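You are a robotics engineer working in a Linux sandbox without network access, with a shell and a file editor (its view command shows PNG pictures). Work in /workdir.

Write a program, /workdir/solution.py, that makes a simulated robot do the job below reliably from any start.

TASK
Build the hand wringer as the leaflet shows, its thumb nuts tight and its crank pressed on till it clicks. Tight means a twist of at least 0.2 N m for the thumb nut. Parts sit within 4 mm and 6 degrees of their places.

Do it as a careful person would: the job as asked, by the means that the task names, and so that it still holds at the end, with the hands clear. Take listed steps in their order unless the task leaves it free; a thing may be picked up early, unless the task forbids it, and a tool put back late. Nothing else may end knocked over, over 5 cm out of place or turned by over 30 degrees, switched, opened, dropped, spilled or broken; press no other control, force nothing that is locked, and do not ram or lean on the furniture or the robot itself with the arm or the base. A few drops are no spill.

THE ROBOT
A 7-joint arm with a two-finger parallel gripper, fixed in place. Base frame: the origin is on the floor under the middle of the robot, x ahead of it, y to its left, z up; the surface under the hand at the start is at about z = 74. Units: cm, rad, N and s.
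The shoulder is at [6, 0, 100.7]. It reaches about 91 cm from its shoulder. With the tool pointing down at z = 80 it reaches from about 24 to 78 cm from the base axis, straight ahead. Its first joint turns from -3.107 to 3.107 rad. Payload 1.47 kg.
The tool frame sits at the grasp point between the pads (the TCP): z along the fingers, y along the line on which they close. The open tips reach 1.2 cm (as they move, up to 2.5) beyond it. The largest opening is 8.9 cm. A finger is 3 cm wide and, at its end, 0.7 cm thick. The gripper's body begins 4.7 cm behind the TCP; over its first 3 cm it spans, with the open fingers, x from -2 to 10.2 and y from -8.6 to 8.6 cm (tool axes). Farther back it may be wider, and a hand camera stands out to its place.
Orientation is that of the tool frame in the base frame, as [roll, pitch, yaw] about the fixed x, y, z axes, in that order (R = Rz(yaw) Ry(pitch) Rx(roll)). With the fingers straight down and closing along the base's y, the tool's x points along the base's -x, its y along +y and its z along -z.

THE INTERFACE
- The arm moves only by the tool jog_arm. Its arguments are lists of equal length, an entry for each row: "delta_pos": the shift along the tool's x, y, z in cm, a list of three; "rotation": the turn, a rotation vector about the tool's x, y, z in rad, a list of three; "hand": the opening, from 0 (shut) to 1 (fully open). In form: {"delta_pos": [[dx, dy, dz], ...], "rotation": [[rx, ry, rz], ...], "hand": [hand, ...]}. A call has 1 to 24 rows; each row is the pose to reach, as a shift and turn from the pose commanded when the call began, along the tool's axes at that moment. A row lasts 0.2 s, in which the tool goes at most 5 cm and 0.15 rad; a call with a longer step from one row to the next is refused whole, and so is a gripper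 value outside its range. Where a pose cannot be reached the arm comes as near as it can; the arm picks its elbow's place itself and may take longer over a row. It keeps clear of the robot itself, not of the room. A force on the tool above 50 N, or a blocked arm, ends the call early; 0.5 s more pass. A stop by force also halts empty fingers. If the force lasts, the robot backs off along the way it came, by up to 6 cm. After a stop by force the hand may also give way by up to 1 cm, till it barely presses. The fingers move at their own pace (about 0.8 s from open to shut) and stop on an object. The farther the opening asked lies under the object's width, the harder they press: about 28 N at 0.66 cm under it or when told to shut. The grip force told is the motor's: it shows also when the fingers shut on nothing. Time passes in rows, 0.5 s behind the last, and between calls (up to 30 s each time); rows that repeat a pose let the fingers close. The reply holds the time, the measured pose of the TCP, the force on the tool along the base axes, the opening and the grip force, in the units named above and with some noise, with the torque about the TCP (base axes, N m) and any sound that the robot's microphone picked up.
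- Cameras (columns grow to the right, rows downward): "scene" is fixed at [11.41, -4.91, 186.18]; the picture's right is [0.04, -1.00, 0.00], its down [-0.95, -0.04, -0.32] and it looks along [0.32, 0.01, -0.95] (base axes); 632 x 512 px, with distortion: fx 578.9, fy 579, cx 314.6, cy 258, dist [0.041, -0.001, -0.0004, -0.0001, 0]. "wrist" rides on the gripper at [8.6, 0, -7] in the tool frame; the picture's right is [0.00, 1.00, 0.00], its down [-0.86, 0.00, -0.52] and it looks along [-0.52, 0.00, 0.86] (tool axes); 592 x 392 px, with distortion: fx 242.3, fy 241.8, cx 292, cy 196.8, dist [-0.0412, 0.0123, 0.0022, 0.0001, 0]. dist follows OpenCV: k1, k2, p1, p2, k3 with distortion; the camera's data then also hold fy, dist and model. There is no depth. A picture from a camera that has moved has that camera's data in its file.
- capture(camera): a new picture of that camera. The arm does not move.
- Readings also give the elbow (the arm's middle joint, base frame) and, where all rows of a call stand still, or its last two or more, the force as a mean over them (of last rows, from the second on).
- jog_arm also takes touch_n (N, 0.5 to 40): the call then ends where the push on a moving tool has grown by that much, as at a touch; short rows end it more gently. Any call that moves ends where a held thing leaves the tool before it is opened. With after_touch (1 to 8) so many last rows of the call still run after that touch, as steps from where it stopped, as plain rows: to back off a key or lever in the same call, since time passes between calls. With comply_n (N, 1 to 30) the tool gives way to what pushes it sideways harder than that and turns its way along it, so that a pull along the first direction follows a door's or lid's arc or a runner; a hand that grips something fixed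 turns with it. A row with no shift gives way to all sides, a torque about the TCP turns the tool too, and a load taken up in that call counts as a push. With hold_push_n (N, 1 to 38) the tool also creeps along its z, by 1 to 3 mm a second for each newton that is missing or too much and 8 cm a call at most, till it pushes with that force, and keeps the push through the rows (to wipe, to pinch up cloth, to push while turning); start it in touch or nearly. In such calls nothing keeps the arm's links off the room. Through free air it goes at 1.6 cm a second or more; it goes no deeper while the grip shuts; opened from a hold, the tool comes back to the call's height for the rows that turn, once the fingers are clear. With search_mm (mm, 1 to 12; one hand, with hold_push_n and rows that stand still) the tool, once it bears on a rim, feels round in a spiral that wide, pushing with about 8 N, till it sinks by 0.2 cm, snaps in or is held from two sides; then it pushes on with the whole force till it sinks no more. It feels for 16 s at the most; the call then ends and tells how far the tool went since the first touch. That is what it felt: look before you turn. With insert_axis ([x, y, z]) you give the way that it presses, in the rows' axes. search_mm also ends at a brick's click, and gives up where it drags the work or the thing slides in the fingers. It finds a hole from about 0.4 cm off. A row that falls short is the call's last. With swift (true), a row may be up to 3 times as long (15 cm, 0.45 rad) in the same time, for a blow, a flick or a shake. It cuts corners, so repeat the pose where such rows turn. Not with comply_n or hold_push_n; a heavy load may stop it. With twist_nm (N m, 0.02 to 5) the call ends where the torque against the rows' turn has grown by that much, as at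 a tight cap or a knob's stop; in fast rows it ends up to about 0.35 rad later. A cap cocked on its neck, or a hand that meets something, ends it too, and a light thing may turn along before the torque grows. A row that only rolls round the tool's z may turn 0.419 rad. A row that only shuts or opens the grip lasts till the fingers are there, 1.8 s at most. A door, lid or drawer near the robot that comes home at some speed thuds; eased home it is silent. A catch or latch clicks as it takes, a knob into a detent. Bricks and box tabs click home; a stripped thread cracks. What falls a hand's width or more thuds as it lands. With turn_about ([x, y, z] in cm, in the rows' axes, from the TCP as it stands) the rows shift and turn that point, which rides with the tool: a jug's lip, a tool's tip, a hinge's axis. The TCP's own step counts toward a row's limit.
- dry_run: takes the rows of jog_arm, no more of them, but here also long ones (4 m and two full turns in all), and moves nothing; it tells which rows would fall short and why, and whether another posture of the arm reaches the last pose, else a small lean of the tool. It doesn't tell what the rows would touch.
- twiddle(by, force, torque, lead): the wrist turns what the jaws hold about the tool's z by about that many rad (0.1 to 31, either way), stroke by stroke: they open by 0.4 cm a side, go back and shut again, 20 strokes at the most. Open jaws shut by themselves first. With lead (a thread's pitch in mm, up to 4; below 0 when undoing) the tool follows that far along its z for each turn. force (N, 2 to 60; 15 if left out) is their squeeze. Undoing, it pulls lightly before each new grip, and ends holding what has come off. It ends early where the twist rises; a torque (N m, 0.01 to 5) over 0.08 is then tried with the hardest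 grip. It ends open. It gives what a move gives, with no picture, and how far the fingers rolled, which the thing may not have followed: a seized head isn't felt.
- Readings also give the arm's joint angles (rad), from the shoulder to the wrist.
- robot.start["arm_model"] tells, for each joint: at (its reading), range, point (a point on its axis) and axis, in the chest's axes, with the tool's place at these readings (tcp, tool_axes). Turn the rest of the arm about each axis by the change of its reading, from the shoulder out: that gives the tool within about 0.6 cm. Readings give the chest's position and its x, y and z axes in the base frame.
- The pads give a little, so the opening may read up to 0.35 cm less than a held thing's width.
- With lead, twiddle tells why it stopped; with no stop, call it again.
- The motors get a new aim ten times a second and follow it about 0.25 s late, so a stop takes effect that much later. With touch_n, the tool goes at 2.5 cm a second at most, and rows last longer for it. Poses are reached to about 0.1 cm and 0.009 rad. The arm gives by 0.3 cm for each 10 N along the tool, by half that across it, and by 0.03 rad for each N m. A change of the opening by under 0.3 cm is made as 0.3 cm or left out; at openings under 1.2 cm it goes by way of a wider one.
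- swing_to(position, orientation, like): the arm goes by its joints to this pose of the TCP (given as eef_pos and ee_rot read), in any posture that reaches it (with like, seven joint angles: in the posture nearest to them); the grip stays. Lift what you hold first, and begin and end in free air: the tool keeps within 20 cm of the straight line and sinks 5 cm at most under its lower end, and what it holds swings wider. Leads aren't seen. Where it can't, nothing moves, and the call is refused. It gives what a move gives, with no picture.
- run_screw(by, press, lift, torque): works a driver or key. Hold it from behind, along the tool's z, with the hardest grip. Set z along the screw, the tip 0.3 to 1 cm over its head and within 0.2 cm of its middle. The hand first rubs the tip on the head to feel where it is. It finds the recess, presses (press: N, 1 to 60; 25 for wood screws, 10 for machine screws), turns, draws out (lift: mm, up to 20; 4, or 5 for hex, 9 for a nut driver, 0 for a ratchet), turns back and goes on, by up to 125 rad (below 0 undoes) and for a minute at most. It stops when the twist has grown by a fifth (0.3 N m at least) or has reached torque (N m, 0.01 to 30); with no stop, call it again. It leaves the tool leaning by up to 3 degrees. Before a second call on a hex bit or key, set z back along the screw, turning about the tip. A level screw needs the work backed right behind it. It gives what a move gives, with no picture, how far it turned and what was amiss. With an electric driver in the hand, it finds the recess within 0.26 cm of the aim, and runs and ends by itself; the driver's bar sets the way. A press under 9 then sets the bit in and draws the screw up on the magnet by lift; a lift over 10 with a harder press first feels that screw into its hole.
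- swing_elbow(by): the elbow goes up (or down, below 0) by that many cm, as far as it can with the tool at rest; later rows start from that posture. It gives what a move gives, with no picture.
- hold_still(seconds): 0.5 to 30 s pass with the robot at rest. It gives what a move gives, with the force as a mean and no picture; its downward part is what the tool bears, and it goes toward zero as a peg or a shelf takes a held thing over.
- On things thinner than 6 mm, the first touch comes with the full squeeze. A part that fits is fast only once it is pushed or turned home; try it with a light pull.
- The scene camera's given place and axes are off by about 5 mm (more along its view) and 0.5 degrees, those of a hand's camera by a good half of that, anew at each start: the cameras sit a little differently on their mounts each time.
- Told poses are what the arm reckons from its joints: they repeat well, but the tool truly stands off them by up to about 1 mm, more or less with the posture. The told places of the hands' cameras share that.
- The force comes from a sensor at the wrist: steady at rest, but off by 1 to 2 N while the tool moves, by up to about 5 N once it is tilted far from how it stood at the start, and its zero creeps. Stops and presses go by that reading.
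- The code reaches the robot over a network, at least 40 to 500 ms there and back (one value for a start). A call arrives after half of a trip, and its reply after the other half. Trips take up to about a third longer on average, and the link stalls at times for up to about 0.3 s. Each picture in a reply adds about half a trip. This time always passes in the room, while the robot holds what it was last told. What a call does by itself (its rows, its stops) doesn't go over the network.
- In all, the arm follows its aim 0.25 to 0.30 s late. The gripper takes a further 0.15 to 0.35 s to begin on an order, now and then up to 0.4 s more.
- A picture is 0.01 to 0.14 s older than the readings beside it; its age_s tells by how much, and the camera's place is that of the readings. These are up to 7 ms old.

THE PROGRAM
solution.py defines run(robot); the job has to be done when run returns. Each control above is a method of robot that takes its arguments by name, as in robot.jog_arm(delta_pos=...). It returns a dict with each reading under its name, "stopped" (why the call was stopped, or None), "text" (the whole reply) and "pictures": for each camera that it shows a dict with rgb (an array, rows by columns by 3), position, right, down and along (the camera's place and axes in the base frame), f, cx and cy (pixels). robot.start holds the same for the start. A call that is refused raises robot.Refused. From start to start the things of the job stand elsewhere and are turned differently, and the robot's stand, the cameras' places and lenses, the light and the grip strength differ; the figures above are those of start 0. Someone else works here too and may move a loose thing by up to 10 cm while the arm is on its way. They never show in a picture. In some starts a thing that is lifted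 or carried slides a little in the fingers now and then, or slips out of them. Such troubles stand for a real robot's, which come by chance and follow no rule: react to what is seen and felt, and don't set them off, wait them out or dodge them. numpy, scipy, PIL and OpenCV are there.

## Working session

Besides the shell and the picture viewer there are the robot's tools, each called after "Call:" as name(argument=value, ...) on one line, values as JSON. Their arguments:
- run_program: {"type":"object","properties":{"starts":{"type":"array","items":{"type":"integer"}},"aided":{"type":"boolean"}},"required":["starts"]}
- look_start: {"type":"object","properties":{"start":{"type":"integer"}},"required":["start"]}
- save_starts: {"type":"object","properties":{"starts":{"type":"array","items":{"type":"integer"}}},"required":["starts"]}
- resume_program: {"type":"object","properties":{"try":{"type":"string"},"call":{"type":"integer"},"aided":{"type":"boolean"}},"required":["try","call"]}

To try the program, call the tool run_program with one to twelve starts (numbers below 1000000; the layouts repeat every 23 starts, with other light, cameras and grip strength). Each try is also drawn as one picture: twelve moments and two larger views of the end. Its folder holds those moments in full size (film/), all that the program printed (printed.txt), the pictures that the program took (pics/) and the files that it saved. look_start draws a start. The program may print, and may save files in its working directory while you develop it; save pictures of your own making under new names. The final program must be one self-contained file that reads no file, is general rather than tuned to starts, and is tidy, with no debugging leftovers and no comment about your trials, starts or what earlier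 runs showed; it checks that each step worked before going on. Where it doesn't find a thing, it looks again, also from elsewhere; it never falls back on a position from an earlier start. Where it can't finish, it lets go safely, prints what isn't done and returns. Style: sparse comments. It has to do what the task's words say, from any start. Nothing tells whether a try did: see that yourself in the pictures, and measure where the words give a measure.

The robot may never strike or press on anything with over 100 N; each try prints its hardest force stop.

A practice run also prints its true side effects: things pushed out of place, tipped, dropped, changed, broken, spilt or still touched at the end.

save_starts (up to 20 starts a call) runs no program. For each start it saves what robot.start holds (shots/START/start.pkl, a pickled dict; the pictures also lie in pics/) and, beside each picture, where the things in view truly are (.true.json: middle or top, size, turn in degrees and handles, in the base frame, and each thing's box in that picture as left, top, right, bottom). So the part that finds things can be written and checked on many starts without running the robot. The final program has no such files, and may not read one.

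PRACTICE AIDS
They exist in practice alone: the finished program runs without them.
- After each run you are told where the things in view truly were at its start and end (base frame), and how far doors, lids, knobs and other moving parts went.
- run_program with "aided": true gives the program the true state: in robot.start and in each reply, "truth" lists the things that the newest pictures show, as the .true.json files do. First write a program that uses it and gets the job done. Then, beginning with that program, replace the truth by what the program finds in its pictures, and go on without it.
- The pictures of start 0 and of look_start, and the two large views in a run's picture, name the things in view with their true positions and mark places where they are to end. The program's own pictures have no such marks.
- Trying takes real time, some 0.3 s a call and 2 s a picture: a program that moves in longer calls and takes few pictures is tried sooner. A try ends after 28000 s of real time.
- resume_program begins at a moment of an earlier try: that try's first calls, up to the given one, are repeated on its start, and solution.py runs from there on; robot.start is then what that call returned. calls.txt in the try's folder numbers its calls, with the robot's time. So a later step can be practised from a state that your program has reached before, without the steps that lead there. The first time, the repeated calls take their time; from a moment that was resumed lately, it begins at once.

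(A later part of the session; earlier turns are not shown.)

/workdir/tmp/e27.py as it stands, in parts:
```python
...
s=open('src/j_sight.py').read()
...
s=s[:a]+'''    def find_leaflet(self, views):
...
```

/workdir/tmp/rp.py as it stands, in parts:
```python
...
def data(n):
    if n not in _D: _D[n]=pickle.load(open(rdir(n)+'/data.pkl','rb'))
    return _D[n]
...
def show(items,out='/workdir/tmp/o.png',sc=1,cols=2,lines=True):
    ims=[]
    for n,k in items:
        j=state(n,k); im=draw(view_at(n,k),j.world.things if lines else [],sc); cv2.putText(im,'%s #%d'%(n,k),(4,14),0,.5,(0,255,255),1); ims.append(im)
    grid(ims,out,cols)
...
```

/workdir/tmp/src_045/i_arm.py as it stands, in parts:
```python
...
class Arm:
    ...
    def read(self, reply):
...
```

```bash
cd /workdir && cat src/j_sight.py src/g_find.py
```

```text
def eye_pose(target, yaw, tilt, distance):
    """The tool pose that shows `target` from `distance`, the camera facing `yaw` and tilted up by `tilt`."""
    R = downward(yaw, tilt - CAMERA_TILT)
    ray = flat(yaw) * math.sin(tilt - 0.1) - UP * math.cos(tilt - 0.1)
    return pose(np.asarray(target) - distance * ray - R @ CAMERA, R)


def fits(T, seat, angle=0.1):
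    return all(np.less(apart(T, seat), (0.33, angle)))


class Sight:
    """Takes pictures with the hand's camera and keeps the world up to date."""

    def __init__(self, robot, arm, world):
        self.robot, self.arm, self.world = robot, arm, world
        self.mount, self.tone, self.searches = np.eye(4), None, 0
        self.recent, self.likenesses, self.grasp = [], [], None
        self.shift = np.array(robot.start["pictures"]["wrist"]["position"]) - apply(arm.T, CAMERA)
        scene = robot.start["pictures"]["scene"]
        eye, along = np.array(scene["position"]), np.array(scene["along"])
        self.centre = eye + along * (TABLE - eye[2]) / along[2]

    def snap(self):
        view = View(self.robot.capture(camera="wrist")["pictures"]["wrist"], self.mount, self.shift)
        view.hide_hand(self.arm.width)
        if self.tone is not None:
            view.colours = colour_maps(view.rgb, self.tone)
        if self.arm.load:
            self.arm.load.T = view.tool @ inv(self.arm.grasp)
        return view

    def outward(self, point):
        return heading(point - self.arm.kin.shoulder)

    def visit(self, poses, most=99):
        """Pictures from those of the poses that the arm can get to."""
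        views = []
        for T in poses:
            if len(views) < most and self.arm.can_stand(T) and self.arm.get_to(T):
                views.append(self.snap())
        return views

    def sweep(self, radius, height, degrees):
        angles = self.outward(self.centre) + np.radians(degrees)
        if wrap(self.outward(self.arm.T[:3, 3]) - angles.mean()) > 0:
            angles = angles[::-1]
        foot = np.r_[self.arm.kin.shoulder[:2], TABLE]
        return self.visit(eye_pose(foot + flat(a) * radius, a + math.pi, 0.0, height) for a in angles)

    def survey(self):
        """Calibrates the hand's camera and finds everything on the table."""
        world = self.world
        self.arm.grip(OPEN)
        views = self.sweep(53, 40, (-48, -24, 0, 24, 48))
        if len(views) < 3:
            raise Trouble("the table cannot be looked over")
        hand_view = copy.copy(views[0])
        hand_view.rgb = np.sort([v.rgb for v in views], axis=0)[-2]
        hand_view.free = np.ones_like(hand_view.free)
        place_camera(hand_view)
        calibrate(hand_view, [], [], [], (3, 2, 1.5))
        self.tone = table_tone(views)
        for view in views:
            view.hide_hand(OPEN)
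            view.colours = colour_maps(view.rgb, self.tone)
        world.detect(views, [BED] + BOARDS, self.centre, 70)
        while not world.of(BED):
            self.search(BED)
        self.centre[:2] = np.mean([t.middle[:2] for t in world.things], axis=0)
        self.find_leaflet(views)
        bed = world.of(BED)[0]
        facing = self.outward(bed.middle) + math.pi
        near = self.visit(eye_pose(bed.T[:3, 3] + 6 * UP, facing + a, 0.35, 31) for a in (-1.9, 0, 1.9))
        calibrate(hand_view, [bed], views + near, world.things, (4, 3, 2, 2, 1.5, 1.5))
        for kinds in (LONG, SHORT):
            world.detect(views, kinds, self.centre, 70)

    def find_leaflet(self, views):
        """Finds the leaflet behind the work, from high above or else with the scene camera."""
        behind = self.centre + 30 * flat(self.outward(self.centre))
        self.world.detect(views + self.sweep(68, 54, (-10, 10)), [LEAFLET], behind, 25)
        if not self.world.of(LEAFLET):
            view = View(self.robot.capture(camera="scene")["pictures"]["scene"], np.eye(4), 0)
            view.colours = colour_maps(view.rgb, table_tone([view]))
            self.world.detect([view], [LEAFLET], behind, 40)

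    def company(self, kind):
        """The kinds that are sought along with this one, since one may have pushed another aside."""
        return self.world.wanted(next(group for group in (LONG, SHORT, [BED] + BOARDS) if kind in group))

    def search(self, kind):
        """Looks over the whole table again, from other places each time."""
        self.searches += 1
        if self.searches > 8:
            raise Failure(f"the {kind.name} is nowhere to be seen")
        radius, height = ((45, 33), (62, 33), (53, 40), (38, 35))[(self.searches - 1) % 4]
        views = self.sweep(radius, height, np.arange(-60, 61, 20) + (7, -7, 0)[self.searches % 3])
        if views:
            self.world.detect(views, self.company(kind), self.centre, 85)

    def viewpoints(self, thing, distance):
        """Tool poses round a thing, those first from which most of it shows."""
        X = apply(thing.T, thing.kind.marrow[:40])
        others = [t for t in self.world.things if t is not thing and t is not self.arm.load]
        options = []
        for rank, (turned, tilt) in enumerate(((0.7, 0.45), (-0.7, 0.45), (1.3, 0.35), (-1.3, 0.35), (0.0, 0.35),
                                               (0.0, 0.0), (0.9, -0.15), (-0.9, -0.15), (0.0, -0.3), (0.0, -0.55))):
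            T = eye_pose(thing.middle, self.outward(thing.middle) + math.pi + turned, tilt, distance)
            hidden = np.any([t.entry(X, apply(T, CAMERA) - X) < 1 for t in others], axis=0).mean()
            options.append((0.05 * rank + hidden, T))
        return [T for _, T in sorted(options, key=lambda option: option[0])]

    def close_views(self, thing):
        distance = 21 + 0.6 * max(0.0, thing.kind.radius - 5)
        self.recent = self.visit(self.viewpoints(thing, distance) + self.viewpoints(thing, distance + 9), 2)
        return self.recent

    def look(self, thing):
        """Looks closely at a loose thing and its neighbours; gives it as it lies now, or None."""
        world, kind = self.world, thing.kind
        views = self.close_views(thing)
        near = {t.kind for t in world.loose() if t.distance(thing.middle[None])[0] < 10 + kind.radius}
        for group, radius in ((LONG, 13), (SHORT, 8 + 0.5 * kind.radius)):
            kinds = [k for k in group if k in near or k is kind or len(world.of(k)) < k.count]
            if kinds and views:
                world.detect(views, kinds, thing.middle, radius, close=True)
        if thing in world.things:
            world.things.remove(thing)
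        thing = self.nearest(kind, thing.middle, 4.0)
        if thing and views and kind.radius < 8:
            world.reconsider(thing, views)
        return thing

    def nearest(self, kind, point, within):
        found = [(np.linalg.norm((t.middle - point)[:2]), t) for t in self.world.loose() if t.kind is kind]
        return min((f for f in found if f[0] < within), key=lambda f: f[0], default=(0, None))[1]

    def look_around(self, kind, point):
        """Looks for a part that has gone from near `point`."""
        foot = np.r_[point[:2], TABLE]
        options = ((0.8, 0.3), (-0.8, 0.3), (0.0, 0.0), (0.0, -0.35), (0.8, -0.2), (-0.8, -0.2))
        views = self.visit((eye_pose(foot, self.outward(foot) + math.pi + a, tilt, 34) for a, tilt in options), 3)
        if views:
            self.world.detect(views, self.company(kind), foot, 22)

    def refit(self, thing, views, firm, higher=0.0):
        """A copy of the thing, fitted to the pictures and scored; None if too little of it is in view."""
        others = [t for t in self.world.things if t is not thing]
        guess = Thing(thing.kind, moved(thing.T, higher * UP))
        refine(guess, views, others, firm, (4, 3, 2, 1.5, 1.5))
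        return guess if judge(guess, views, others) else None

    def confirm(self, thing):
        """Fits a part to one more picture; False if it is not where it was seen."""
        view, firm = self.snap(), firmness(0.1, 0.01, spin=0.03)
        now = self.refit(thing, [view], firm)
        if now and now.score < 0.2:
            return False
        thing.T = (self.refit(thing, self.recent + [view], firm) or thing).T
        return True

    def check_seat(self, thing):
        """A part that was just let go, as the pictures show it; None if it is not to be seen there."""
        for look in (lambda: [self.snap()], lambda: self.close_views(thing)):
            views, seen = look(), None
            self.track_bed(views)
            for higher in (0.0, 0.6, 1.2):
                guess = self.refit(thing, views, firmness(0.15, 0.05, 0.25), higher)
                if guess and guess.score > (seen.score + 0.05 if seen else 0.2):
                    seen = guess
                if seen and fits(seen.T, thing.T):
                    return seen
        return seen

    def memorise(self):
        """Fits the gripped part to a picture and learns the edges that it shows."""
        view, load = self.snap(), self.arm.load
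        refine(load, [view], [], slackness(view.tool, 0.06, 0.06, 0.02), (3, 2, 1.5))
        self.grasp = self.arm.grasp = inv(load.T) @ view.tool
        self.likenesses = [(kind, share / (edges_met(view, Thing(kind, load.T)) + 3))
                           for kind, share in ((likeness(view, load, self.world.things), 0.7), (load.kind, 0.3))]

    def check_load(self, view):
        """Measures how the held part has slid in the fingers; False if that cannot be made out."""
        load, (x, y, z) = self.arm.load, view.tool[:3, :3].T
        load.T = view.tool @ inv(self.grasp)
        pads, angle = apply(view.tool, (0, 0, 1.5)), min(0.4, 1.5 / load.kind.radius)
        pivot = np.r_[np.cross(y, load.middle - pads), y]
        aside, deeper, fall = (np.r_[d, 0, 0, 0] for d in (x, z, unit(y * y[2] - UP)))
        fine = lattice((aside, 0.2, 13), (deeper, 0.2, 13), (pivot, angle / 4, 13))
        guesses = []
        for spans in ((), ((pivot, angle, 41), (fall, 0.15, 5)), ((fall, 1.0, 41), (pivot, angle / 3, 13)),
                      ((aside, 0.4, 11), (deeper, 0.4, 11), (pivot, angle / 2, 15)),
                      ((aside, 1.0, 17), (deeper, 1.0, 17), (pivot, angle, 13))):
            guess = Thing(self.likenesses[0][0], load.T)
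            if spans:
                leap(guess, [view], [], lattice(*spans), 34)
                leap(guess, [view], [], fine, 8, 0.75)
            refine(guess, [view], [], slackness(view.tool, 0.1, 0.2, 0.03), (3, 2, 1.5, 1.5))
            guess.score = sum(weight * edges_met(view, Thing(kind, guess.T)) for kind, weight in self.likenesses)
            slide = np.linalg.norm(apply(guess.T @ inv(load.T), pads) - pads)
            guess.evidence = guess.score - 0.08 * slide - 0.6 * apart(guess.T, load.T)[1] - 0.05 * bool(spans)
            guesses.append(guess)
        best = max(guesses, key=lambda guess: guess.evidence)
        load.score = best.score
        if best.score < 0.33:
            return False
        load.T, self.arm.grasp = best.T, inv(best.T) @ view.tool
        if best is not guesses[0]:
            self.grasp = self.arm.grasp
        return True

    def track_bed(self, views):
        """Fits the bed to new pictures; False if they do not show it where it was."""
        seen = self.refit(self.world.of(BED)[0], views, firmness(0.04, 1e-4, 0.04, 0.002))
        if not seen or seen.score < 0.25:
            return False
        self.world.move_bed(seen.T)
        return True

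    def find_bed(self):
        """Finds the bed again, with what is built on it, looking past the held part."""
        world, here = self.world, self.arm.aim
        if any(self.track_bed(self.visit([moved(here, here[:3, 1] * side + 5 * UP)])) for side in (12, -12)):
            return
        bed = world.of(BED)[0]
        foot = bed.T[:3, 3]
        poses = ((eye_pose(foot, self.outward(foot) + math.pi + a, 0.2, 40), side) for a, side in
                 ((-1.0, 16), (-1.0, -16), (1.0, 16), (1.0, -16), (0.0, 16), (0.0, -16)))
        views = self.visit((T @ pose((0, side, 0)) for T, side in poses), 4)
        built = [t for t in world.things if t.seat is not None]
        rest = [t for t in world.things if t is not bed and t not in built and t is not self.arm.load]
        best = Thing(BED, bed.T)
        for guess in [best] + list(world.guess(views, [BED], foot, 16, False, [])):
            if guess.T[:3, 0] @ bed.T[:3, 0] < 0:
                guess.T = guess.T @ pose(R=rz(math.pi))
            for _ in range(2):
                world.settle(guess, views, rest + [Thing(t.kind, guess.T @ t.seat) for t in built], False)
            best = max(best, guess, key=lambda t: t.evidence)
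        if best.score < 0.25:
            raise Trouble("the bed is not to be seen")
        # These far views are less exact than the close ones before, and count only if the bed has clearly moved.
        if any(np.greater(apart(best.T, bed.T), (0.45, 0.025))):
            world.move_bed(moved(best.T, UP * (bed.T - best.T)[2, 3]))


@functools.lru_cache(maxsize=None)
def postures(kind):
    """Each way of lying, with the span of yaws to try and its edges and face as seen from above."""
    found = []
    for rest in kind.rests + [ry(0.47)] * (kind is NUT):
        upright = kind.axis is not None and abs(rest[2, kind.axis]) > 0.9
        alike = upright or any(np.allclose(rest @ twin, rz(math.pi) @ rest) for twin in kind.twins)
        for R in [rest] if alike else [rest, rz(math.pi) @ rest]:
            model = Thing(kind, kind.resting(R, (0, 0), 0))
            points, tangents = kind.edges(apply(inv(model.T), 1000 * UP))
            X, tangents = apply(model.T, points), tangents @ R.T
            top = np.isinf(model.entry(X + 0.5 * UP, np.tile(UP, (len(X), 1)), 0.03)) | (kind is LEAFLET)
            top = np.flatnonzero(top & (np.abs(tangents[:, 2]) < 0.9))
            top = top[np.linspace(0, len(top) - 1, min(len(top), 48)).astype(int)]
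            lo, hi = X[top].min(0), X[top].max(0)
            face = lo + (hi - lo) * np.random.default_rng(0).random((200, 3))
            face[:, 2] = 50
            face[:, 2] -= model.entry(face, np.tile(-UP, (200, 1)), -0.1)
            found.append((R, 0.0 if upright else math.pi, X[top], np.arctan2(tangents[top, 1], tangents[top, 0]),
                          face[np.isfinite(face[:, 2])][:20]))
    return found


class Scan:
    """Pictures laid onto level planes over a patch of the table, to search by edges and colour."""

    def __init__(self, views, lo, hi, cell):
        self.views, self.lo, self.cell, self.layers = views, np.asarray(lo, float), cell, {}
        self.xy = np.dstack(np.meshgrid(np.arange(lo[0], hi[0], cell), np.arange(lo[1], hi[1], cell)))
        self.soft = [cv2.GaussianBlur(np.sqrt(v.rgb), (0, 0), 0.45 * cell * v.K[0, 0] / (v.eye[2] - TABLE))
                     for v in views]

    def layer(self, index):
        """Edge directions (as doubled angles) and colours at one height."""
        if index not in self.layers:
            X = np.dstack([self.xy, np.full(self.xy.shape[:2], TABLE + index * 0.3)])
            edges, colours, total = 0, 0, 1e-6
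            for view, soft in zip(self.views, self.soft):
                Q = apply(inv(view.T), X).astype(np.float32)
                uv = view.pixels(Q).astype(np.float32)
                weight = view.inside(uv) * (np.maximum(Q[..., 2], 0) / (Q * Q).sum(2) * 20) ** 2
                image = cv2.remap(soft, uv, None, cv2.INTER_LINEAR)
                gx, gy = (cv2.Scharr(image, cv2.CV_32F, *d, scale=1 / 16) for d in ((1, 0), (0, 1)))
                doubled = (gx * gx - gy * gy).sum(2) + 2j * (gx * gy).sum(2)
                edges = edges + weight * doubled / (np.abs(doubled) + 2.0)
                colours = colours + weight[..., None] * view.at(view.colours, uv)
                total = total + weight
            self.layers[index] = (ndimage.gaussian_filter((edges / total).astype(np.complex64), 0.7).ravel(),
                                  (colours / total[..., None]).astype(np.float16).reshape(-1, len(COLOURS)))
        return self.layers[index]

    def gather(self, cells, X, yaw, value):
        shifts = np.rint(X @ rz(yaw).T[:, :2] / self.cell).astype(int) @ [1, self.xy.shape[1]]
        heights = np.rint((X[:, 2] - TABLE) / 0.3).astype(int)
        return sum(value(h, heights == h, cells[:, None] + shifts[heights == h]) for h in np.unique(heights)) / len(X)

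    def guesses(self, kind, level, allowed, most):
        """The likeliest poses of a kind lying at `level` in the allowed cells, with their merits."""
        found = []
        if kind is SPRING:
            dark = (tint(self.layer(0)[1], kind) > 0.4) | ~self.layer(0)[1].any(1)
            allowed = allowed & ~ndimage.grey_opening(dark.reshape(allowed.shape), int(3.5 / self.cell))
        paint = functools.lru_cache(maxsize=None)(lambda h: tint(self.layer(h)[1], kind))
        for R, span, X, angles, face in postures(kind):
            X, face = X + level * UP, face + level * UP
            broad = ndimage.uniform_filter(paint(round((np.median(face[:, 2]) - TABLE) / 0.3)).reshape(allowed.shape),
                                           max(3, int(0.5 * kind.radius / self.cell)))
            cells = np.flatnonzero(allowed & (broad > 0.2))
            best, best_yaw = np.zeros(len(cells)), np.zeros(len(cells))
            for yaw in np.arange(0, span + 1e-6, min(0.2, 2 * self.cell / np.linalg.norm(X[:, :2], axis=1).max())):
                colour = self.gather(cells, face, yaw, lambda h, _, at: paint(h).take(at, mode="clip").sum(1))
                some = np.flatnonzero(colour > 0.3)
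                spin = -np.exp(-2j * (angles + yaw)).astype(np.complex64)
                edge = self.gather(cells[some], X, yaw,
                                   lambda h, i, at: (self.layer(h)[0].take(at, mode="clip") @ spin[i]).real)
                merit = edge * np.sqrt(colour[some])
                better = merit > best[some]
                best[some[better]], best_yaw[some[better]] = merit[better], yaw
            spots = self.xy.reshape(-1, 2)[cells]
            for _ in range(most):
                if len(cells) and best.max() > 0.06:
                    i = best.argmax()
                    found.append((best[i], kind.resting(rz(best_yaw[i]) @ R, spots[i], level)))
                    best[np.linalg.norm(spots - spots[i], axis=1) < 0.5 * kind.radius] = 0
        return found
```

```bash
cd /workdir && cat tmp/rp.py; cat src/h_world.py
```

```text
exec(open('/workdir/tmp/dev.py').read())
class Fake:
    class Refused(Exception): pass
def rdir(n): return os.path.dirname(sorted(glob.glob('/workdir/runs/*_start%d/data.pkl'%n))[-1]) if isinstance(n,int) else '/workdir/runs/'+n
_D={}
def data(n):
    if n not in _D: _D[n]=pickle.load(open(rdir(n)+'/data.pkl','rb'))
    return _D[n]
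def pics(n): return sorted(glob.glob(rdir(n)+'/pics/*.png'),key=lambda f:(int(os.path.basename(f).split('_')[0]),f))
def snap_of(n,k): return [s for s in data(n)['snaps'] if s['n']==k][0]
def view_at(n,k,mount=None,tone=None):
    s=snap_of(n,k); e=data(n)['end']
    v=View(dict(s['pic'],rgb=cv2.imread(pics(n)[k+1])[:,:,::-1]),e['mount'].copy() if mount is None else mount,s['shift'])
    v.hide_hand(s['width']); v.colours=colour_maps(v.rgb,e['tone']); return v
def state(n,k):
    s=snap_of(n,k) if k else data(n)['end']; r=Fake(); r.start=dict(data(n)['start']); r.start.update(s['reply'])
    r.start['pictures']={c:json.load(open('%s/pics/000_%s.json'%(rdir(n),c))) for c in ('wrist','scene')}
    job=Job(r); w,a,g=job.world,job.arm,job.sight; w.fallen={KN[k] for k in s['dropped']} if isinstance(s['dropped'],list) else set()
    for name,T,score,seat,held in s['things']:
        t=Thing(KN[name],T); t.score,t.seat=score,seat; w.things.append(t)
        if held: a.load,a.grasp=t,s['grasp']
    g.mount,g.tone,g.shift=s['mount'].copy(),s['tone'],s['shift']; w.todo=STEPS[len(STEPS)-s['todo']:]
    return job
def show(items,out='/workdir/tmp/o.png',sc=1,cols=2,lines=True):
    ims=[]
    for n,k in items:
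        j=state(n,k); im=draw(view_at(n,k),j.world.things if lines else [],sc); cv2.putText(im,'%s #%d'%(n,k),(4,14),0,.5,(0,255,255),1); ims.append(im)
    grid(ims,out,cols)
def grid(ims,out='/workdir/tmp/o.png',cols=2):
    while len(ims)%cols: ims.append(0*ims[0])
    cv2.imwrite(out,np.vstack([np.hstack(ims[i:i+cols]) for i in range(0,len(ims),cols)]))
def big(v,things,t,sc=3,size=(200,130)):
    im=cv2.resize(v.rgb[:,:,::-1].astype(np.uint8),None,fx=sc,fy=sc,interpolation=cv2.INTER_CUBIC)
    for x in ([t] if t else []):
        p,_=x.kind.edges(apply(inv(x.T),v.eye)); X=apply(x.T,p); ok=(apply(inv(v.T),X)[:,2]>2)&v.inside(v.project(X))
        for o in things: ok&=o.entry(X,v.eye-X,-.06)>1
        for u in v.project(X[ok]): cv2.circle(im,tuple(int(c) for c in (u+.5)*sc-.5),1,(255,255,0),-1)
    c=(v.project(t.middle) if t else np.array([296,200]))*sc
    return cv2.getRectSubPix(im,(size[0]*sc,size[1]*sc),tuple(map(float,c)))


def tip(opening):
    """How far the fingertips reach beyond the TCP."""
    return math.sqrt(5.47 ** 2 - (opening / 2 - 0.9) ** 2) - 2.96


@functools.lru_cache(maxsize=None)
def hand_balls(opening):
    """The gripper as balls [x, y, z, radius] in the tool's axes."""
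    w, t, balls = opening / 2, tip(opening), []

    def grid(xs, ys, zs, radius):
        balls.extend((x, side * y, z, radius) for x in xs for y in ys for z in zs for side in (-1, 1))

    def link(a, b, radius):
        for f in (0.25, 0.5, 0.75, 1.0):
            grid((-0.6, 0.6), [a[0] + f * (b[0] - a[0])], [a[1] + f * (b[1] - a[1])], radius)

    grid(np.linspace(-1.5, 1.5, 7), (w, w + 0.7), [t], 0.0)
    grid(np.linspace(-1.15, 1.15, 5), [w + 0.35], t - np.linspace(0.35, 3.55, 6), 0.35)
    grid((-0.35, 0.35), [w + 1.0], t - np.linspace(1.35, 3.9, 4), 0.5)
    knuckle, bulge = (w + 1.0, t - 4.5), (min(w + 4.2, 7.8), t - 7.2)
    grid((-0.65, 0.65), [knuckle[0]], [knuckle[1]], 0.65)
    link(knuckle, (2.0, -7.4), 0.7)
    link(knuckle, bulge, 0.8)
    link(bulge, (3.5, -9.0), 0.8)
    grid((-1.2, -0.05, 1.1, 2.2), np.linspace(0.5, 4.3, 5), [-5.5], 0.8)
    grid((-0.9, 0.5, 1.9), np.linspace(0.7, 4.0, 3), [-7.0], 1.1)
    grid((-1.7, 1.7), (1.0, 3.1), (-10.0, -12.5, -15.0), 2.1)
    grid([-4.1], [0.9], (-9.4, -10.6), 1.3)
    for x, z in ((-2.8, -6.6), (-3.9, -7.6), (-5.0, -8.6)):
        grid([x], (0.55, 1.6), [z], 0.7)
    grid([9.3], [0.6], [-7.9], 1.9)
    link((0.5, -12.0), (0.5, -22.0), 4.2)
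    balls.extend((x, 0.0, z, 1.5) for x, z in ((5.0, -11.5), (7.3, -10.0)))
    return np.array(balls)


class World:
    """What stands on the table as last seen, the steps still to do, and the kinds that were lost near the bed."""

    def __init__(self):
        self.things, self.todo, self.fallen = [], list(STEPS), set()

    def of(self, kind):
        return [t for t in self.things if t.kind is kind]

    def loose(self):
        return [t for t in self.things if t.kind in PARTS and t.seat is None]

    def fitted(self, kind):
        return [t for t in self.of(kind) if t.seat is not None]

    def wanted(self, kinds):
        return [kind for kind in kinds if len(self.fitted(kind)) < kind.count]

    def tick(self):
        """Ticks off a step; what was taken for more parts than there are is forgotten."""
        self.todo.pop(0)
        self.things = [t for t in self.things if t not in self.loose() or self.wanted([t.kind])]

    def levels(self, kind, xy):
        """The heights at which a kind may lie, each with the cells where it may."""
        boards = [t for t in self.things if t.kind in BOARDS]
        if kind not in PARTS:
            return [(TABLE, True)]
        slack = min(2.0, 0.4 * kind.radius)
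        heights = {BED_TOP} | {seat[2, 3] for k, seat in self.todo if k is kind and kind in THREADED + [NUT]}
        on_bed = [(TABLE + h, bed.beyond(xy) < 0) for bed in self.of(BED) for h in heights if kind in self.fallen]
        if len(boards) < len(BOARDS):
            return [(TABLE, True), (TABLE + BOARD, True)] + on_bed
        out = np.min([b.beyond(xy) for b in boards], axis=0)
        return [(TABLE, out > -slack), (TABLE + BOARD, out < slack)] + on_bed

    @staticmethod
    def propped(thing, others):
        """Whether a tilted thing stands on something and leans on something."""
        X = apply(thing.T, thing.kind.skin)
        low = X[:, 2].min()
        X = X[X[:, 2] > low + 0.35]
        return low > TABLE - 0.25 and any(o.distance(X).min() < 0.2 for o in others)

    def settle(self, thing, views, others, close):
        """Fits a guess to the pictures: level first, then free to tilt if that suits clearly better."""
        kind, (x, y, _, _, _, spin) = thing.kind, np.eye(6)
        upright = kind.axis is not None and abs(thing.T[2, kind.axis]) > 0.9
        for half, n in [(1.6, 13), (0.5, 9)] if kind.radius > 8 else [(0.45, 9)]:
            spans = [(x, half, n), (y, half, n)] + [(spin, min(0.25, half / kind.radius), n)] * (not upright)
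            leap(thing, views, others, lattice(*spans), 5 + 8 * half + 6 * close, 0.5 + half)
        refine(thing, views, others, firmness(1.0, 1e-4 if kind is BED else 0.002, 0.05, 0.2), (2, 1.5, 1.5))
        if not judge(thing, views, others):
            return False
        if close and kind in PARTS and thing.score > 0.15 and not (kind is SPRING and upright):
            free = Thing(kind, thing.T)
            refine(free, views, others, firmness(1.0, 0.3, 0.5, 0.2), (7, 6, 5, 4, 3, 3, 2, 2, 1.5))
            if self.propped(free, others) and judge(free, views, others) and free.score > thing.score + 0.05:
                thing.T, thing.score, thing.evidence = free.T, free.score, free.evidence
        return True

    def reconsider(self, thing, views):
        """Tries a thing leaning, and a poorly fitted one lying in every way; keeps what suits much better."""
        kind, R, others = thing.kind, thing.T[:3, :3], [t for t in self.things if t is not thing]
        low = apply(thing.T, kind.hull)[:, 2].min()
        levels = [level for level in (TABLE, TABLE + BOARD, TABLE + BED_TOP) if low - 1.5 < level < low + 0.5]
        turns = [turn(axis * angle) @ R for axis in R.T if abs(axis[2]) < 0.5 for angle in (0.12, -0.12, 0.28, -0.28)]
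        leaning, best, (x, y) = len(turns), thing, np.eye(6)[:2]
        if judge(thing, views, others) and thing.score < 0.42:
            turns += [rz(yaw) @ rest for rest, span, *_ in postures(kind) for yaw in np.arange(0, span + 1e-6, 0.35)]
        for (i, axes), level in itertools.product(enumerate(turns), levels):
            guess = Thing(kind, kind.resting(axes, thing.middle, level))
            if i >= leaning:
                leap(guess, views, others, lattice((x, 0.8, 13), (y, 0.8, 13)), 14)
            refine(guess, views, others, firmness(1.0, 0.3, 0.5, 0.2), (7, 5, 4, 3, 2, 1.5))
            if judge(guess, views, others) and guess.score > max(best.score, thing.score + 0.12):
                best = guess
        thing.T, thing.score = best.T, best.score

    def caught(self, kind):
        """Guesses for a lost part that has come down at a free seat, or stuck on the rods over it."""
        for seat in [seat for k, seat in self.todo if k is kind and kind in self.fallen]:
            top = ROD_TOP - seat[2, 3] if kind in THREADED + [NUT] else 0.5
            for height in np.linspace(0, top, int(top / 0.8) + 2):
                yield Thing(kind, moved(self.of(BED)[0].T @ seat, height * UP))

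    def guess(self, views, kinds, centre, radius, close, firm):
        """The likeliest things of these kinds within `radius` of `centre`, sought patch by patch."""
        margin, eyes = max(k.radius for k in kinds), np.array([v.eye for v in views])
        cell = 0.5 if margin > 8 else 0.2 if close else 0.25
        span = 150 if kinds == [LEAFLET] else eyes[:, 2].max() - TABLE + 5
        lo = np.maximum(centre - radius, eyes.min(0) - span)[:2]
        hi = np.minimum(centre + radius, eyes.max(0) + span)[:2]
        borders = [np.linspace(a, b, int(max(0.0, b - a) / (200 * cell)) + 2) for a, b in zip(lo, hi)]
        found = collections.defaultdict(list)
        for patch in itertools.product(*(zip(b, b[1:]) for b in borders)):
            a, b = np.transpose(patch)
            scan = Scan(views, a - margin, np.maximum(a, b) + margin, cell)
            area = (np.linalg.norm(scan.xy - centre[:2], axis=2) < radius) & (np.linalg.norm(scan.xy, axis=2) > 20)
            area &= ((scan.xy >= a) & (scan.xy < b)).all(2)
            for kind in kinds if area.any() else ():
                for level, cells in self.levels(kind, scan.xy):
                    found[kind] += scan.guesses(kind, level, area & cells, kind.count + 2)
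        for kind in kinds:
            yield from (g for g in self.caught(kind) if np.linalg.norm((g.middle - centre)[:2]) < radius)
            guesses = (Thing(kind, T) for _, T in sorted(found[kind], key=lambda g: -g[0]))
            guesses = (g for g in guesses if not any(g.clashes(t) for t in firm if t.kind not in BOARDS)
                       and (kind is not LEAFLET or g.T[:2, 0] @ unit(g.middle[:2]) > 0.7))
            yield from itertools.islice(guesses, 4 + (3 if close else 5) * kind.count)

    def detect(self, views, kinds, centre, radius, close=False):
        """Looks afresh for things of these kinds within `radius` of `centre`."""
        def fit(thing):
            return self.settle(thing, views, firm + [o for o in old if not o.clashes(thing)], close)

        old = [t for t in self.things if t.kind in kinds and t.seat is None
               and np.linalg.norm((t.middle - centre)[:2]) < radius]
        firm = [t for t in self.things if t not in old]
        again = [Thing(t.kind, t.T) for t in old]
        in_view = [fit(t) for t in again]
        found = list(itertools.compress(again, in_view))
        found += filter(fit, list(self.guess(views, kinds, centre, radius, close, firm)))
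        found += filter(fit, [Thing(t.kind, t.T @ t.kind.lookalike) for t in found
                              if t.score > 0.25 and t.kind.lookalike is not None])
        self.things = firm + [t for t, seen in zip(old, in_view) if not seen]
        for thing in sorted(found, key=lambda t: -t.evidence * (1.1 if t.T[2, 2] > 0.9 else 1)):
            spare = len(self.of(thing.kind)) - thing.kind.count
            if spare >= 0 and thing.kind is PEDESTAL and any(b.beyond(thing.middle[:2]) < 0 for b in self.of(BED)):
                needed = 1.0
            elif close:
                needed = 0.45 if spare >= 0 and not any(thing.clashes(t) for t in old) else 0.3
            else:
                needed = 0.25 if spare < (2 if thing.kind.count > 2 else 0) else 1.0
            if thing.score > needed and not any(thing.clashes(t) for t in self.things
                                                if (t.kind in BOARDS) == (thing.kind in BOARDS)):
                self.things.append(thing)

    def clearance(self, balls, skip=(), enough=5.0):
        X = balls[:, :3]
        best = min(enough, (X[:, 2] - balls[:, 3]).min() - TABLE)
        lo, hi = (X - balls[:, 3:]).min(0), (X + balls[:, 3:]).max(0)
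        for thing in self.things:
            kind = thing.kind
            if thing not in skip and np.maximum(lo - thing.middle, thing.middle - hi).max() < kind.radius + enough:
                local, radii = apply(inv(thing.T), X), balls[:, 3] + kind.berth
                gap = np.maximum(np.abs(local - kind.middle) - np.ptp(kind.hull, axis=0) / 2, 0)
                near = np.linalg.norm(gap, axis=1) - radii < max(best, 0.01)
                if near.any():
                    best = min(best, (kind.distance(local[near]) - radii[near]).min())
        return best

    def headroom(self, balls):
        """The gap over anything that may have been pushed into the way unseen."""
        floor = TABLE + 4
        for bed in self.of(BED):
            floor = np.where(bed.beyond(balls[:, :2]) - balls[:, 3] < 7, TABLE + ROD_TOP - 1, floor)
        return (balls[:, 2] - balls[:, 3] - floor).min()

    def move_bed(self, T):
        bed = self.of(BED)[0]
        bed.T = T
        for thing in self.things:
            if thing.seat is not None:
                thing.T = T @ thing.seat


def placed(T, balls):
    return np.c_[apply(T, balls[:, :3]), balls[:, 3]]


def specks(points):
    return np.c_[points, np.zeros(len(points))]
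```

```bash
cd /workdir && export OMP_NUM_THREADS=1 OPENBLAS_NUM_THREADS=1 && cat src/e2_colour.py src/f_fit.py | head -270; cat > tmp/q1.py <<'E'
exec(open('/workdir/tmp/rp.py').read())
n=920007
print([(s['n'],s['by']) for s in data(n)['snaps']][:12], data(n)['end']['tone'])
show([(n,1),(n,2),(n,56),(n,57),(n,58),(n,50)],lines=False)
E
python3 tmp/q1.py
```

```text
COLOURS = ("green", "red", "brown", "brass", "tan", "wood", "black", "pale")


def table_tone(views):
    """The logarithm of the grey table's colour, against which all colours are judged."""
    samples = []
    for view in views:
        uv = view.grid(5)
        out = np.linalg.norm(view.on_level(uv, TABLE)[:, :2], axis=1)
        samples.append(view.at(view.rgb, uv[(out > 38) & (out < 65)]))
    light = np.log(np.vstack(samples) + 4)
    light = light[light[:, 1] > np.percentile(light[:, 1], 60) - 0.6]
    hue, mode = -np.diff(light, axis=1), np.array([-0.03, 0.0])
    for spread in (0.15, 0.1, 0.05, 0.03, 0.03):
        weight = np.exp(-((hue - mode) ** 2).sum(1) / (2 * spread ** 2))
        mode = weight @ hue / weight.sum()
    return np.median(light[weight > 0.5], axis=0)


def colour_maps(rgb, tone):
    """How well each pixel suits each of COLOURS, from 0 to 1."""
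    def ramp(x, lo, hi):
        return np.clip((x - lo) / (hi - lo), 0, 1)

    light = np.log(cv2.GaussianBlur(rgb, (0, 0), 0.6) + 4) - tone.astype(np.float32)
    a, b, v = light[..., 0] - light[..., 1], light[..., 1] - light[..., 2], light.mean(2)
    glare = ramp(v, 0.25, 0.4) * ramp(a, 0.12, 0.06)
    brass = ramp(b - a, 0.27, 0.4) * ramp(a, 0.0, 0.12)
    green = ramp(0.5 * b - a, 0.02, 0.1) * ramp(b, 0.0, 0.05) * (1 - brass) * (1 - glare)
    red = np.maximum(ramp(a - 2 * b, 0.05, 0.2), ramp(a, 0.55, 0.7)) * ramp(a, 0.12, 0.25)
    brown = ramp(a - 0.6 * b, 0.09, 0.15) * (1 - 0.8 * red) * ramp(v, -0.1, -0.3) * ramp(a, 0.15, 0.25)
    tan = ramp(b - a, 0.1, 0.15) * ramp(b - a, 0.38, 0.28) * ramp(a, 0.04, 0.1)
    wood = ramp(a + b, 0.2, 0.3) * ramp(np.abs(b - a - 0.05), 0.16, 0.1) * ramp(v, -1.4, -0.9)
    black = ramp(v, -0.55, -1.0) * ramp(np.abs(a) + np.abs(b), 0.6, 0.4) * (1 - 0.7 * green) * (1 - brown)
    pale = ramp(np.abs(a) + np.abs(b), 0.32, 0.22) * ramp(v, -1.1, -0.7) * (1 - green)
    return np.dstack([green, red, brown, np.maximum(brass, 0.7 * glare), tan, wood, black, pale]).astype(np.float16)


def tint(maps, kind):
    return np.minimum(sum(maps[..., COLOURS.index(c)].astype(np.float32) for c in kind.colours), 1)


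def in_front(view, thing, others):
    """Those of the others that may hide some of the thing."""
    ray = thing.middle - view.eye
    found = []
    for other in others:
        d = other.middle - view.eye
        f = np.clip(d @ ray / (ray @ ray), 0, 1)
        if other is not thing and np.linalg.norm(d - f * ray) < other.kind.radius + thing.kind.radius:
            found.append(other)
    return found


def match(view, thing, others, reach):
    """Pairs the thing's visible edge points with edges in the picture."""
    points, tangents = thing.kind.edges(apply(inv(thing.T), view.eye))
    X, tangents = apply(thing.T, points), tangents @ thing.T[:3, :3].T
    Q = apply(inv(view.T), X)
    keep = np.flatnonzero(view.inside(view.pixels(Q)) & (Q[:, 2] > 2))
    for other in [thing] + in_front(view, thing, others):
        if len(keep):
            keep = keep[other.entry(X[keep], view.eye - X[keep], -0.06 if other is thing else 0.0) > 1]
    if len(keep) < 6:
        return None
    X, Q = X[keep], Q[keep]
    uv = view.pixels(Q)
    normal = unit(view.project(X + 0.05 * tangents[keep]) - uv)[:, ::-1] * [1, -1]
    strengths, offsets = view.crossings(uv, normal, reach)
    best = np.arange(len(uv)), (strengths / (strengths + 25) * np.exp(-(offsets / reach) ** 2)).argmax(1)
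    offset, strength = offsets[best], strengths[best]
    slope = np.c_[normal, -(normal * Q[:, :2]).sum(1) / Q[:, 2]] * (view.K[0, 0] / Q[:, 2:])
    weight = 4 * (strength / (strength + 25)) ** 2 / (1 + (offset / (0.35 * reach)) ** 2) ** 2
    world_slope = slope @ view.T[:3, :3].T
    return Match(np.c_[world_slope, np.cross(X - thing.middle, world_slope)], -np.c_[slope, np.cross(Q, slope)],
                 offset, strength, weight, strengths, uv + offset[:, None] * normal)


Match = collections.namedtuple("Match", "by_thing by_camera offset strength weight profile pixel")


def lattice(*spans):
    """All small motions [shift, turn] on a grid; each span is (direction, half its range, steps)."""
    steps = np.meshgrid(*(np.linspace(-half, half, n) for _, half, n in spans))
    return np.stack(steps, -1).reshape(-1, len(spans)) @ np.array([d for d, _, _ in spans])


def votes(profile, shifts, blur):
    """For each column of pixel shifts, how much edge the points then lie on."""
    support = ndimage.gaussian_filter1d(profile ** 2 / (profile ** 2 + 400), 2 * blur, axis=1, mode="constant")
    support[:, [0, -1]] = 0
    n = support.shape[1]
    return np.take_along_axis(support, (2 * shifts + n / 2).astype(np.int32).clip(0, n - 1), 1).sum(0)


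def leap(thing, views, others, motions, reach, blur=1.0):
    """Moves the thing by that one of the motions which puts most of its edges on edges."""
    tally = np.zeros(len(motions))
    for view in views:
        m = match(view, thing, others, reach)
        if m:
            tally += votes(m.profile, m.by_thing.astype(np.float32) @ motions.T.astype(np.float32), blur)
    if tally.any():
        nudge(thing, motions[tally.argmax()])


def firmness(shift, tilt, height=None, spin=None):
    """How firmly a pose is kept, from the spreads that it may have."""
    return np.diag(1 / np.array([shift, shift, height or shift, tilt, tilt, spin or tilt]) ** 2)


def slackness(tool, sideways, deeper, tilt):
    """How firmly a held part keeps its pose: it can only slide and turn between the pads."""
    axes = np.kron(np.eye(2), tool[:3, :3])
    return axes @ np.diag(1 / np.array([sideways, 0.02, deeper, 0.005, tilt, 0.005]) ** 2) @ axes.T


def anchor(thing, home, firm):
    """Normal equations that draw a thing towards the pose `home`."""
    error = np.r_[apply(home, thing.kind.middle) - thing.middle, rotvec(home[:3, :3] @ thing.T[:3, :3].T)]
    A = firm.copy()
    if thing.kind.axis is not None:
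        A[3:, 3:] += 1e7 * np.outer(thing.T[:3, thing.kind.axis], thing.T[:3, thing.kind.axis])
    return A, firm @ error


def nudge(thing, x):
    middle, R = thing.middle + x[:3], turn(x[3:]) @ thing.T[:3, :3]
    thing.T = pose(middle - R @ thing.kind.middle, R)


def refine(thing, views, others, firm, reaches=(4, 3, 2, 1.5, 1.5)):
    home = thing.T
    for reach in reaches:
        A, b = anchor(thing, home, firm)
        for view in views:
            m = match(view, thing, others, reach)
            if m:
                A += m.by_thing.T @ (m.by_thing * m.weight[:, None])
                b += m.by_thing.T @ (m.weight * m.offset)
        nudge(thing, np.linalg.solve(A, b))


def likeness(view, thing, others):
    """The thing's kind, with the edges that this picture shows on it in place of the drawn ones."""
    uv = view.grid(3)
    uv = uv[np.isfinite(thing.entry(view.eye, view.rays(uv), 0.2))]
    soft = cv2.GaussianBlur(view.rgb, (0, 0), 0.8)
    gx, gy = (cv2.Scharr(soft, cv2.CV_32F, *d) for d in ((1, 0), (0, 1)))
    xx, yy, xy = (view.at(cv2.GaussianBlur(g.sum(2), (0, 0), 2.0), uv) for g in (gx * gx, gy * gy, gx * gy))
    angle, straight = 0.5 * np.arctan2(2 * xy, xx - yy), np.hypot(2 * xy, xx - yy) > 0.7 * (xx + yy)
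    normal = np.c_[np.cos(angle), np.sin(angle)]
    strengths, offsets = view.crossings(uv, normal, 1.5)
    best = np.arange(len(uv)), strengths.argmax(1)
    uv = uv + offsets[best][:, None] * normal
    rays = view.rays(uv)
    depth = thing.entry(view.eye, rays, 0.1)
    keep = np.isfinite(depth) & straight & (strengths[best] > 12)
    for other in in_front(view, thing, others):
        keep &= other.entry(view.eye, rays, 0.25) > depth - 0.6
    kind = copy.copy(thing.kind)
    kind.points = apply(inv(thing.T), view.eye + rays[keep] * depth[keep, None])
    kind.tangents = unit(view.rays(uv + normal[:, ::-1] * [1, -1]) - rays)[keep] @ thing.T[:3, :3]
    kind.cones = []
    return kind


def edges_met(view, thing):
    """In how many small cells of the picture the thing's edges lie on edges."""
    m = match(view, thing, [], 1.5)
    cells = np.zeros((view.width // 3 + 1, view.height // 3 + 1))
    if m:
        np.maximum.at(cells, tuple((m.pixel // 3).astype(int).T), hits(m))
    return cells.sum()


def place_camera(hand_view):
    """A first guess at the camera's place on the hand, from the fingers' outline."""
    for half, reach in ((0.9, 28), (0.2, 7)):
        m = match(hand_view, Thing(FINGERS, hand_view.tool), [], reach)
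        motions = lattice(*((d, half, 21) for d in np.eye(6)[:3]))
        step = motions[votes(m.profile * 0.3, m.by_camera @ motions.T, 0.7 + half).argmax()]
        hand_view.mount[:] = hand_view.mount @ pose(step[:3])


def calibrate(hand_view, things, views, others, reaches):
    """Fits the camera's place on the hand to the fingers' outline, together with the poses of level things."""
    mount, homes, fingers = hand_view.mount, [t.T for t in things], Thing(FINGERS, hand_view.tool)
    for reach in reaches:
        A, b = np.zeros((6 + 6 * len(things),) * 2), np.zeros(6 + 6 * len(things))
        A[:6, :6] = firmness(0.5, 0.004)
        b[:6] = -A[:6, :6] @ np.r_[mount[:3, 3], rotvec(mount[:3, :3])]
        m = match(hand_view, fingers, [], reach)
        A[:6, :6] += m.by_camera.T @ (m.by_camera * m.weight[:, None])
        b[:6] += m.by_camera.T @ (m.weight * m.offset)
        for i, (thing, home) in enumerate(zip(things, homes)):
            own = np.arange(6) + 6 + 6 * i
            both = np.r_[:6, own]
            A[np.ix_(own, own)], b[own] = anchor(thing, home, firmness(1.0, 1e-4, spin=0.1))
            for view in views:
                m = match(view, thing, others, reach)
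                if m:
                    J = np.c_[m.by_camera, m.by_thing]
                    A[np.ix_(both, both)] += 0.2 * J.T @ (J * m.weight[:, None])
                    b[both] += 0.2 * J.T @ (m.weight * m.offset)
        x = np.linalg.solve(A, b).reshape(-1, 6)
        mount[:] = mount @ pose(x[0, :3], turn(x[0, 3:]))
        for thing, step in zip(things, x[1:]):
            nudge(thing, step)


def overlap(view, thing, others):
    """Pixel sums: the thing's colour inside its outline, the outline's area, and its colour in a rim around."""
    Q = apply(inv(view.T) @ thing.T, thing.kind.hull)
    uv = view.pixels(Q[Q[:, 2] > 1])
    if len(uv) == 0:
        return np.zeros(4)
    lo, hi = uv.min(0) - 8, uv.max(0) + 8
    step = max(1.0, math.sqrt(np.prod(np.minimum(hi - lo, 500)) / 1200))
    uv = view.grid(step, lo, hi)
    if len(uv) == 0:
        return np.zeros(4)
    rays = view.rays(uv)
    near, inner = thing.entry(view.eye, rays, 0.4), thing.entry(view.eye, rays)
    depth, body = np.where(np.isfinite(inner), inner, near), np.isfinite(inner)
    rim = np.isfinite(near) & ~body
    for other in in_front(view, thing, others):
        hit = other.entry(view.eye, rays, 0.05)
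        body &= hit > depth - 0.2
        rim &= (hit > depth - 0.2) if set(other.kind.colours).isdisjoint(thing.kind.colours) else np.isinf(hit)
    colour = tint(view.at(view.colours, uv), thing.kind)
    return step ** 2 * np.array([colour[body].sum(), body.sum(), colour[rim].sum(), rim.sum()])


def hits(m):
    """How well each of a match's points lies on an edge, from 0 to 1."""
    return m.strength ** 2 / (m.strength ** 2 + 100) * np.exp(-(m.offset / 0.9) ** 2)


def judge(thing, views, others):
    """Scores how well edges and colours bear the thing out; False if too little of it is in view."""
    met, count, sums = 0.0, 0, np.zeros(4)
    for view in views:
        m = match(view, thing, others, 1.5)
        if m:
            met += hits(m).sum()
            count += len(m.offset)
            sums += overlap(view, thing, others)
    if count < 0.25 * len(thing.kind.points):
        return False
    inside, around = sums[0] / (sums[1] + 1), sums[2] / (sums[3] + 1)
    colour = math.sqrt(inside) * (1 if thing.kind.colours == ["pale"] else 1 - 0.7 * around)
    thing.score, thing.evidence = met / count * colour, (met - 0.2 * count) * thing.kind.step * colour
    if thing.kind.marks:
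        thing.evidence += 1.5 * colour * sum(edges_met(view, Thing(thing.kind.marks, thing.T)) for view in views)
    return True
[(1, 'visit'), (2, 'visit'), (3, 'visit'), (4, 'visit'), (5, 'visit'), (6, 'visit'), (7, 'visit'), (8, 'visit'), (9, 'visit'), (10, 'visit'), (11, 'visit'), (12, 'visit')] [4.44 4.42 4.36]
```

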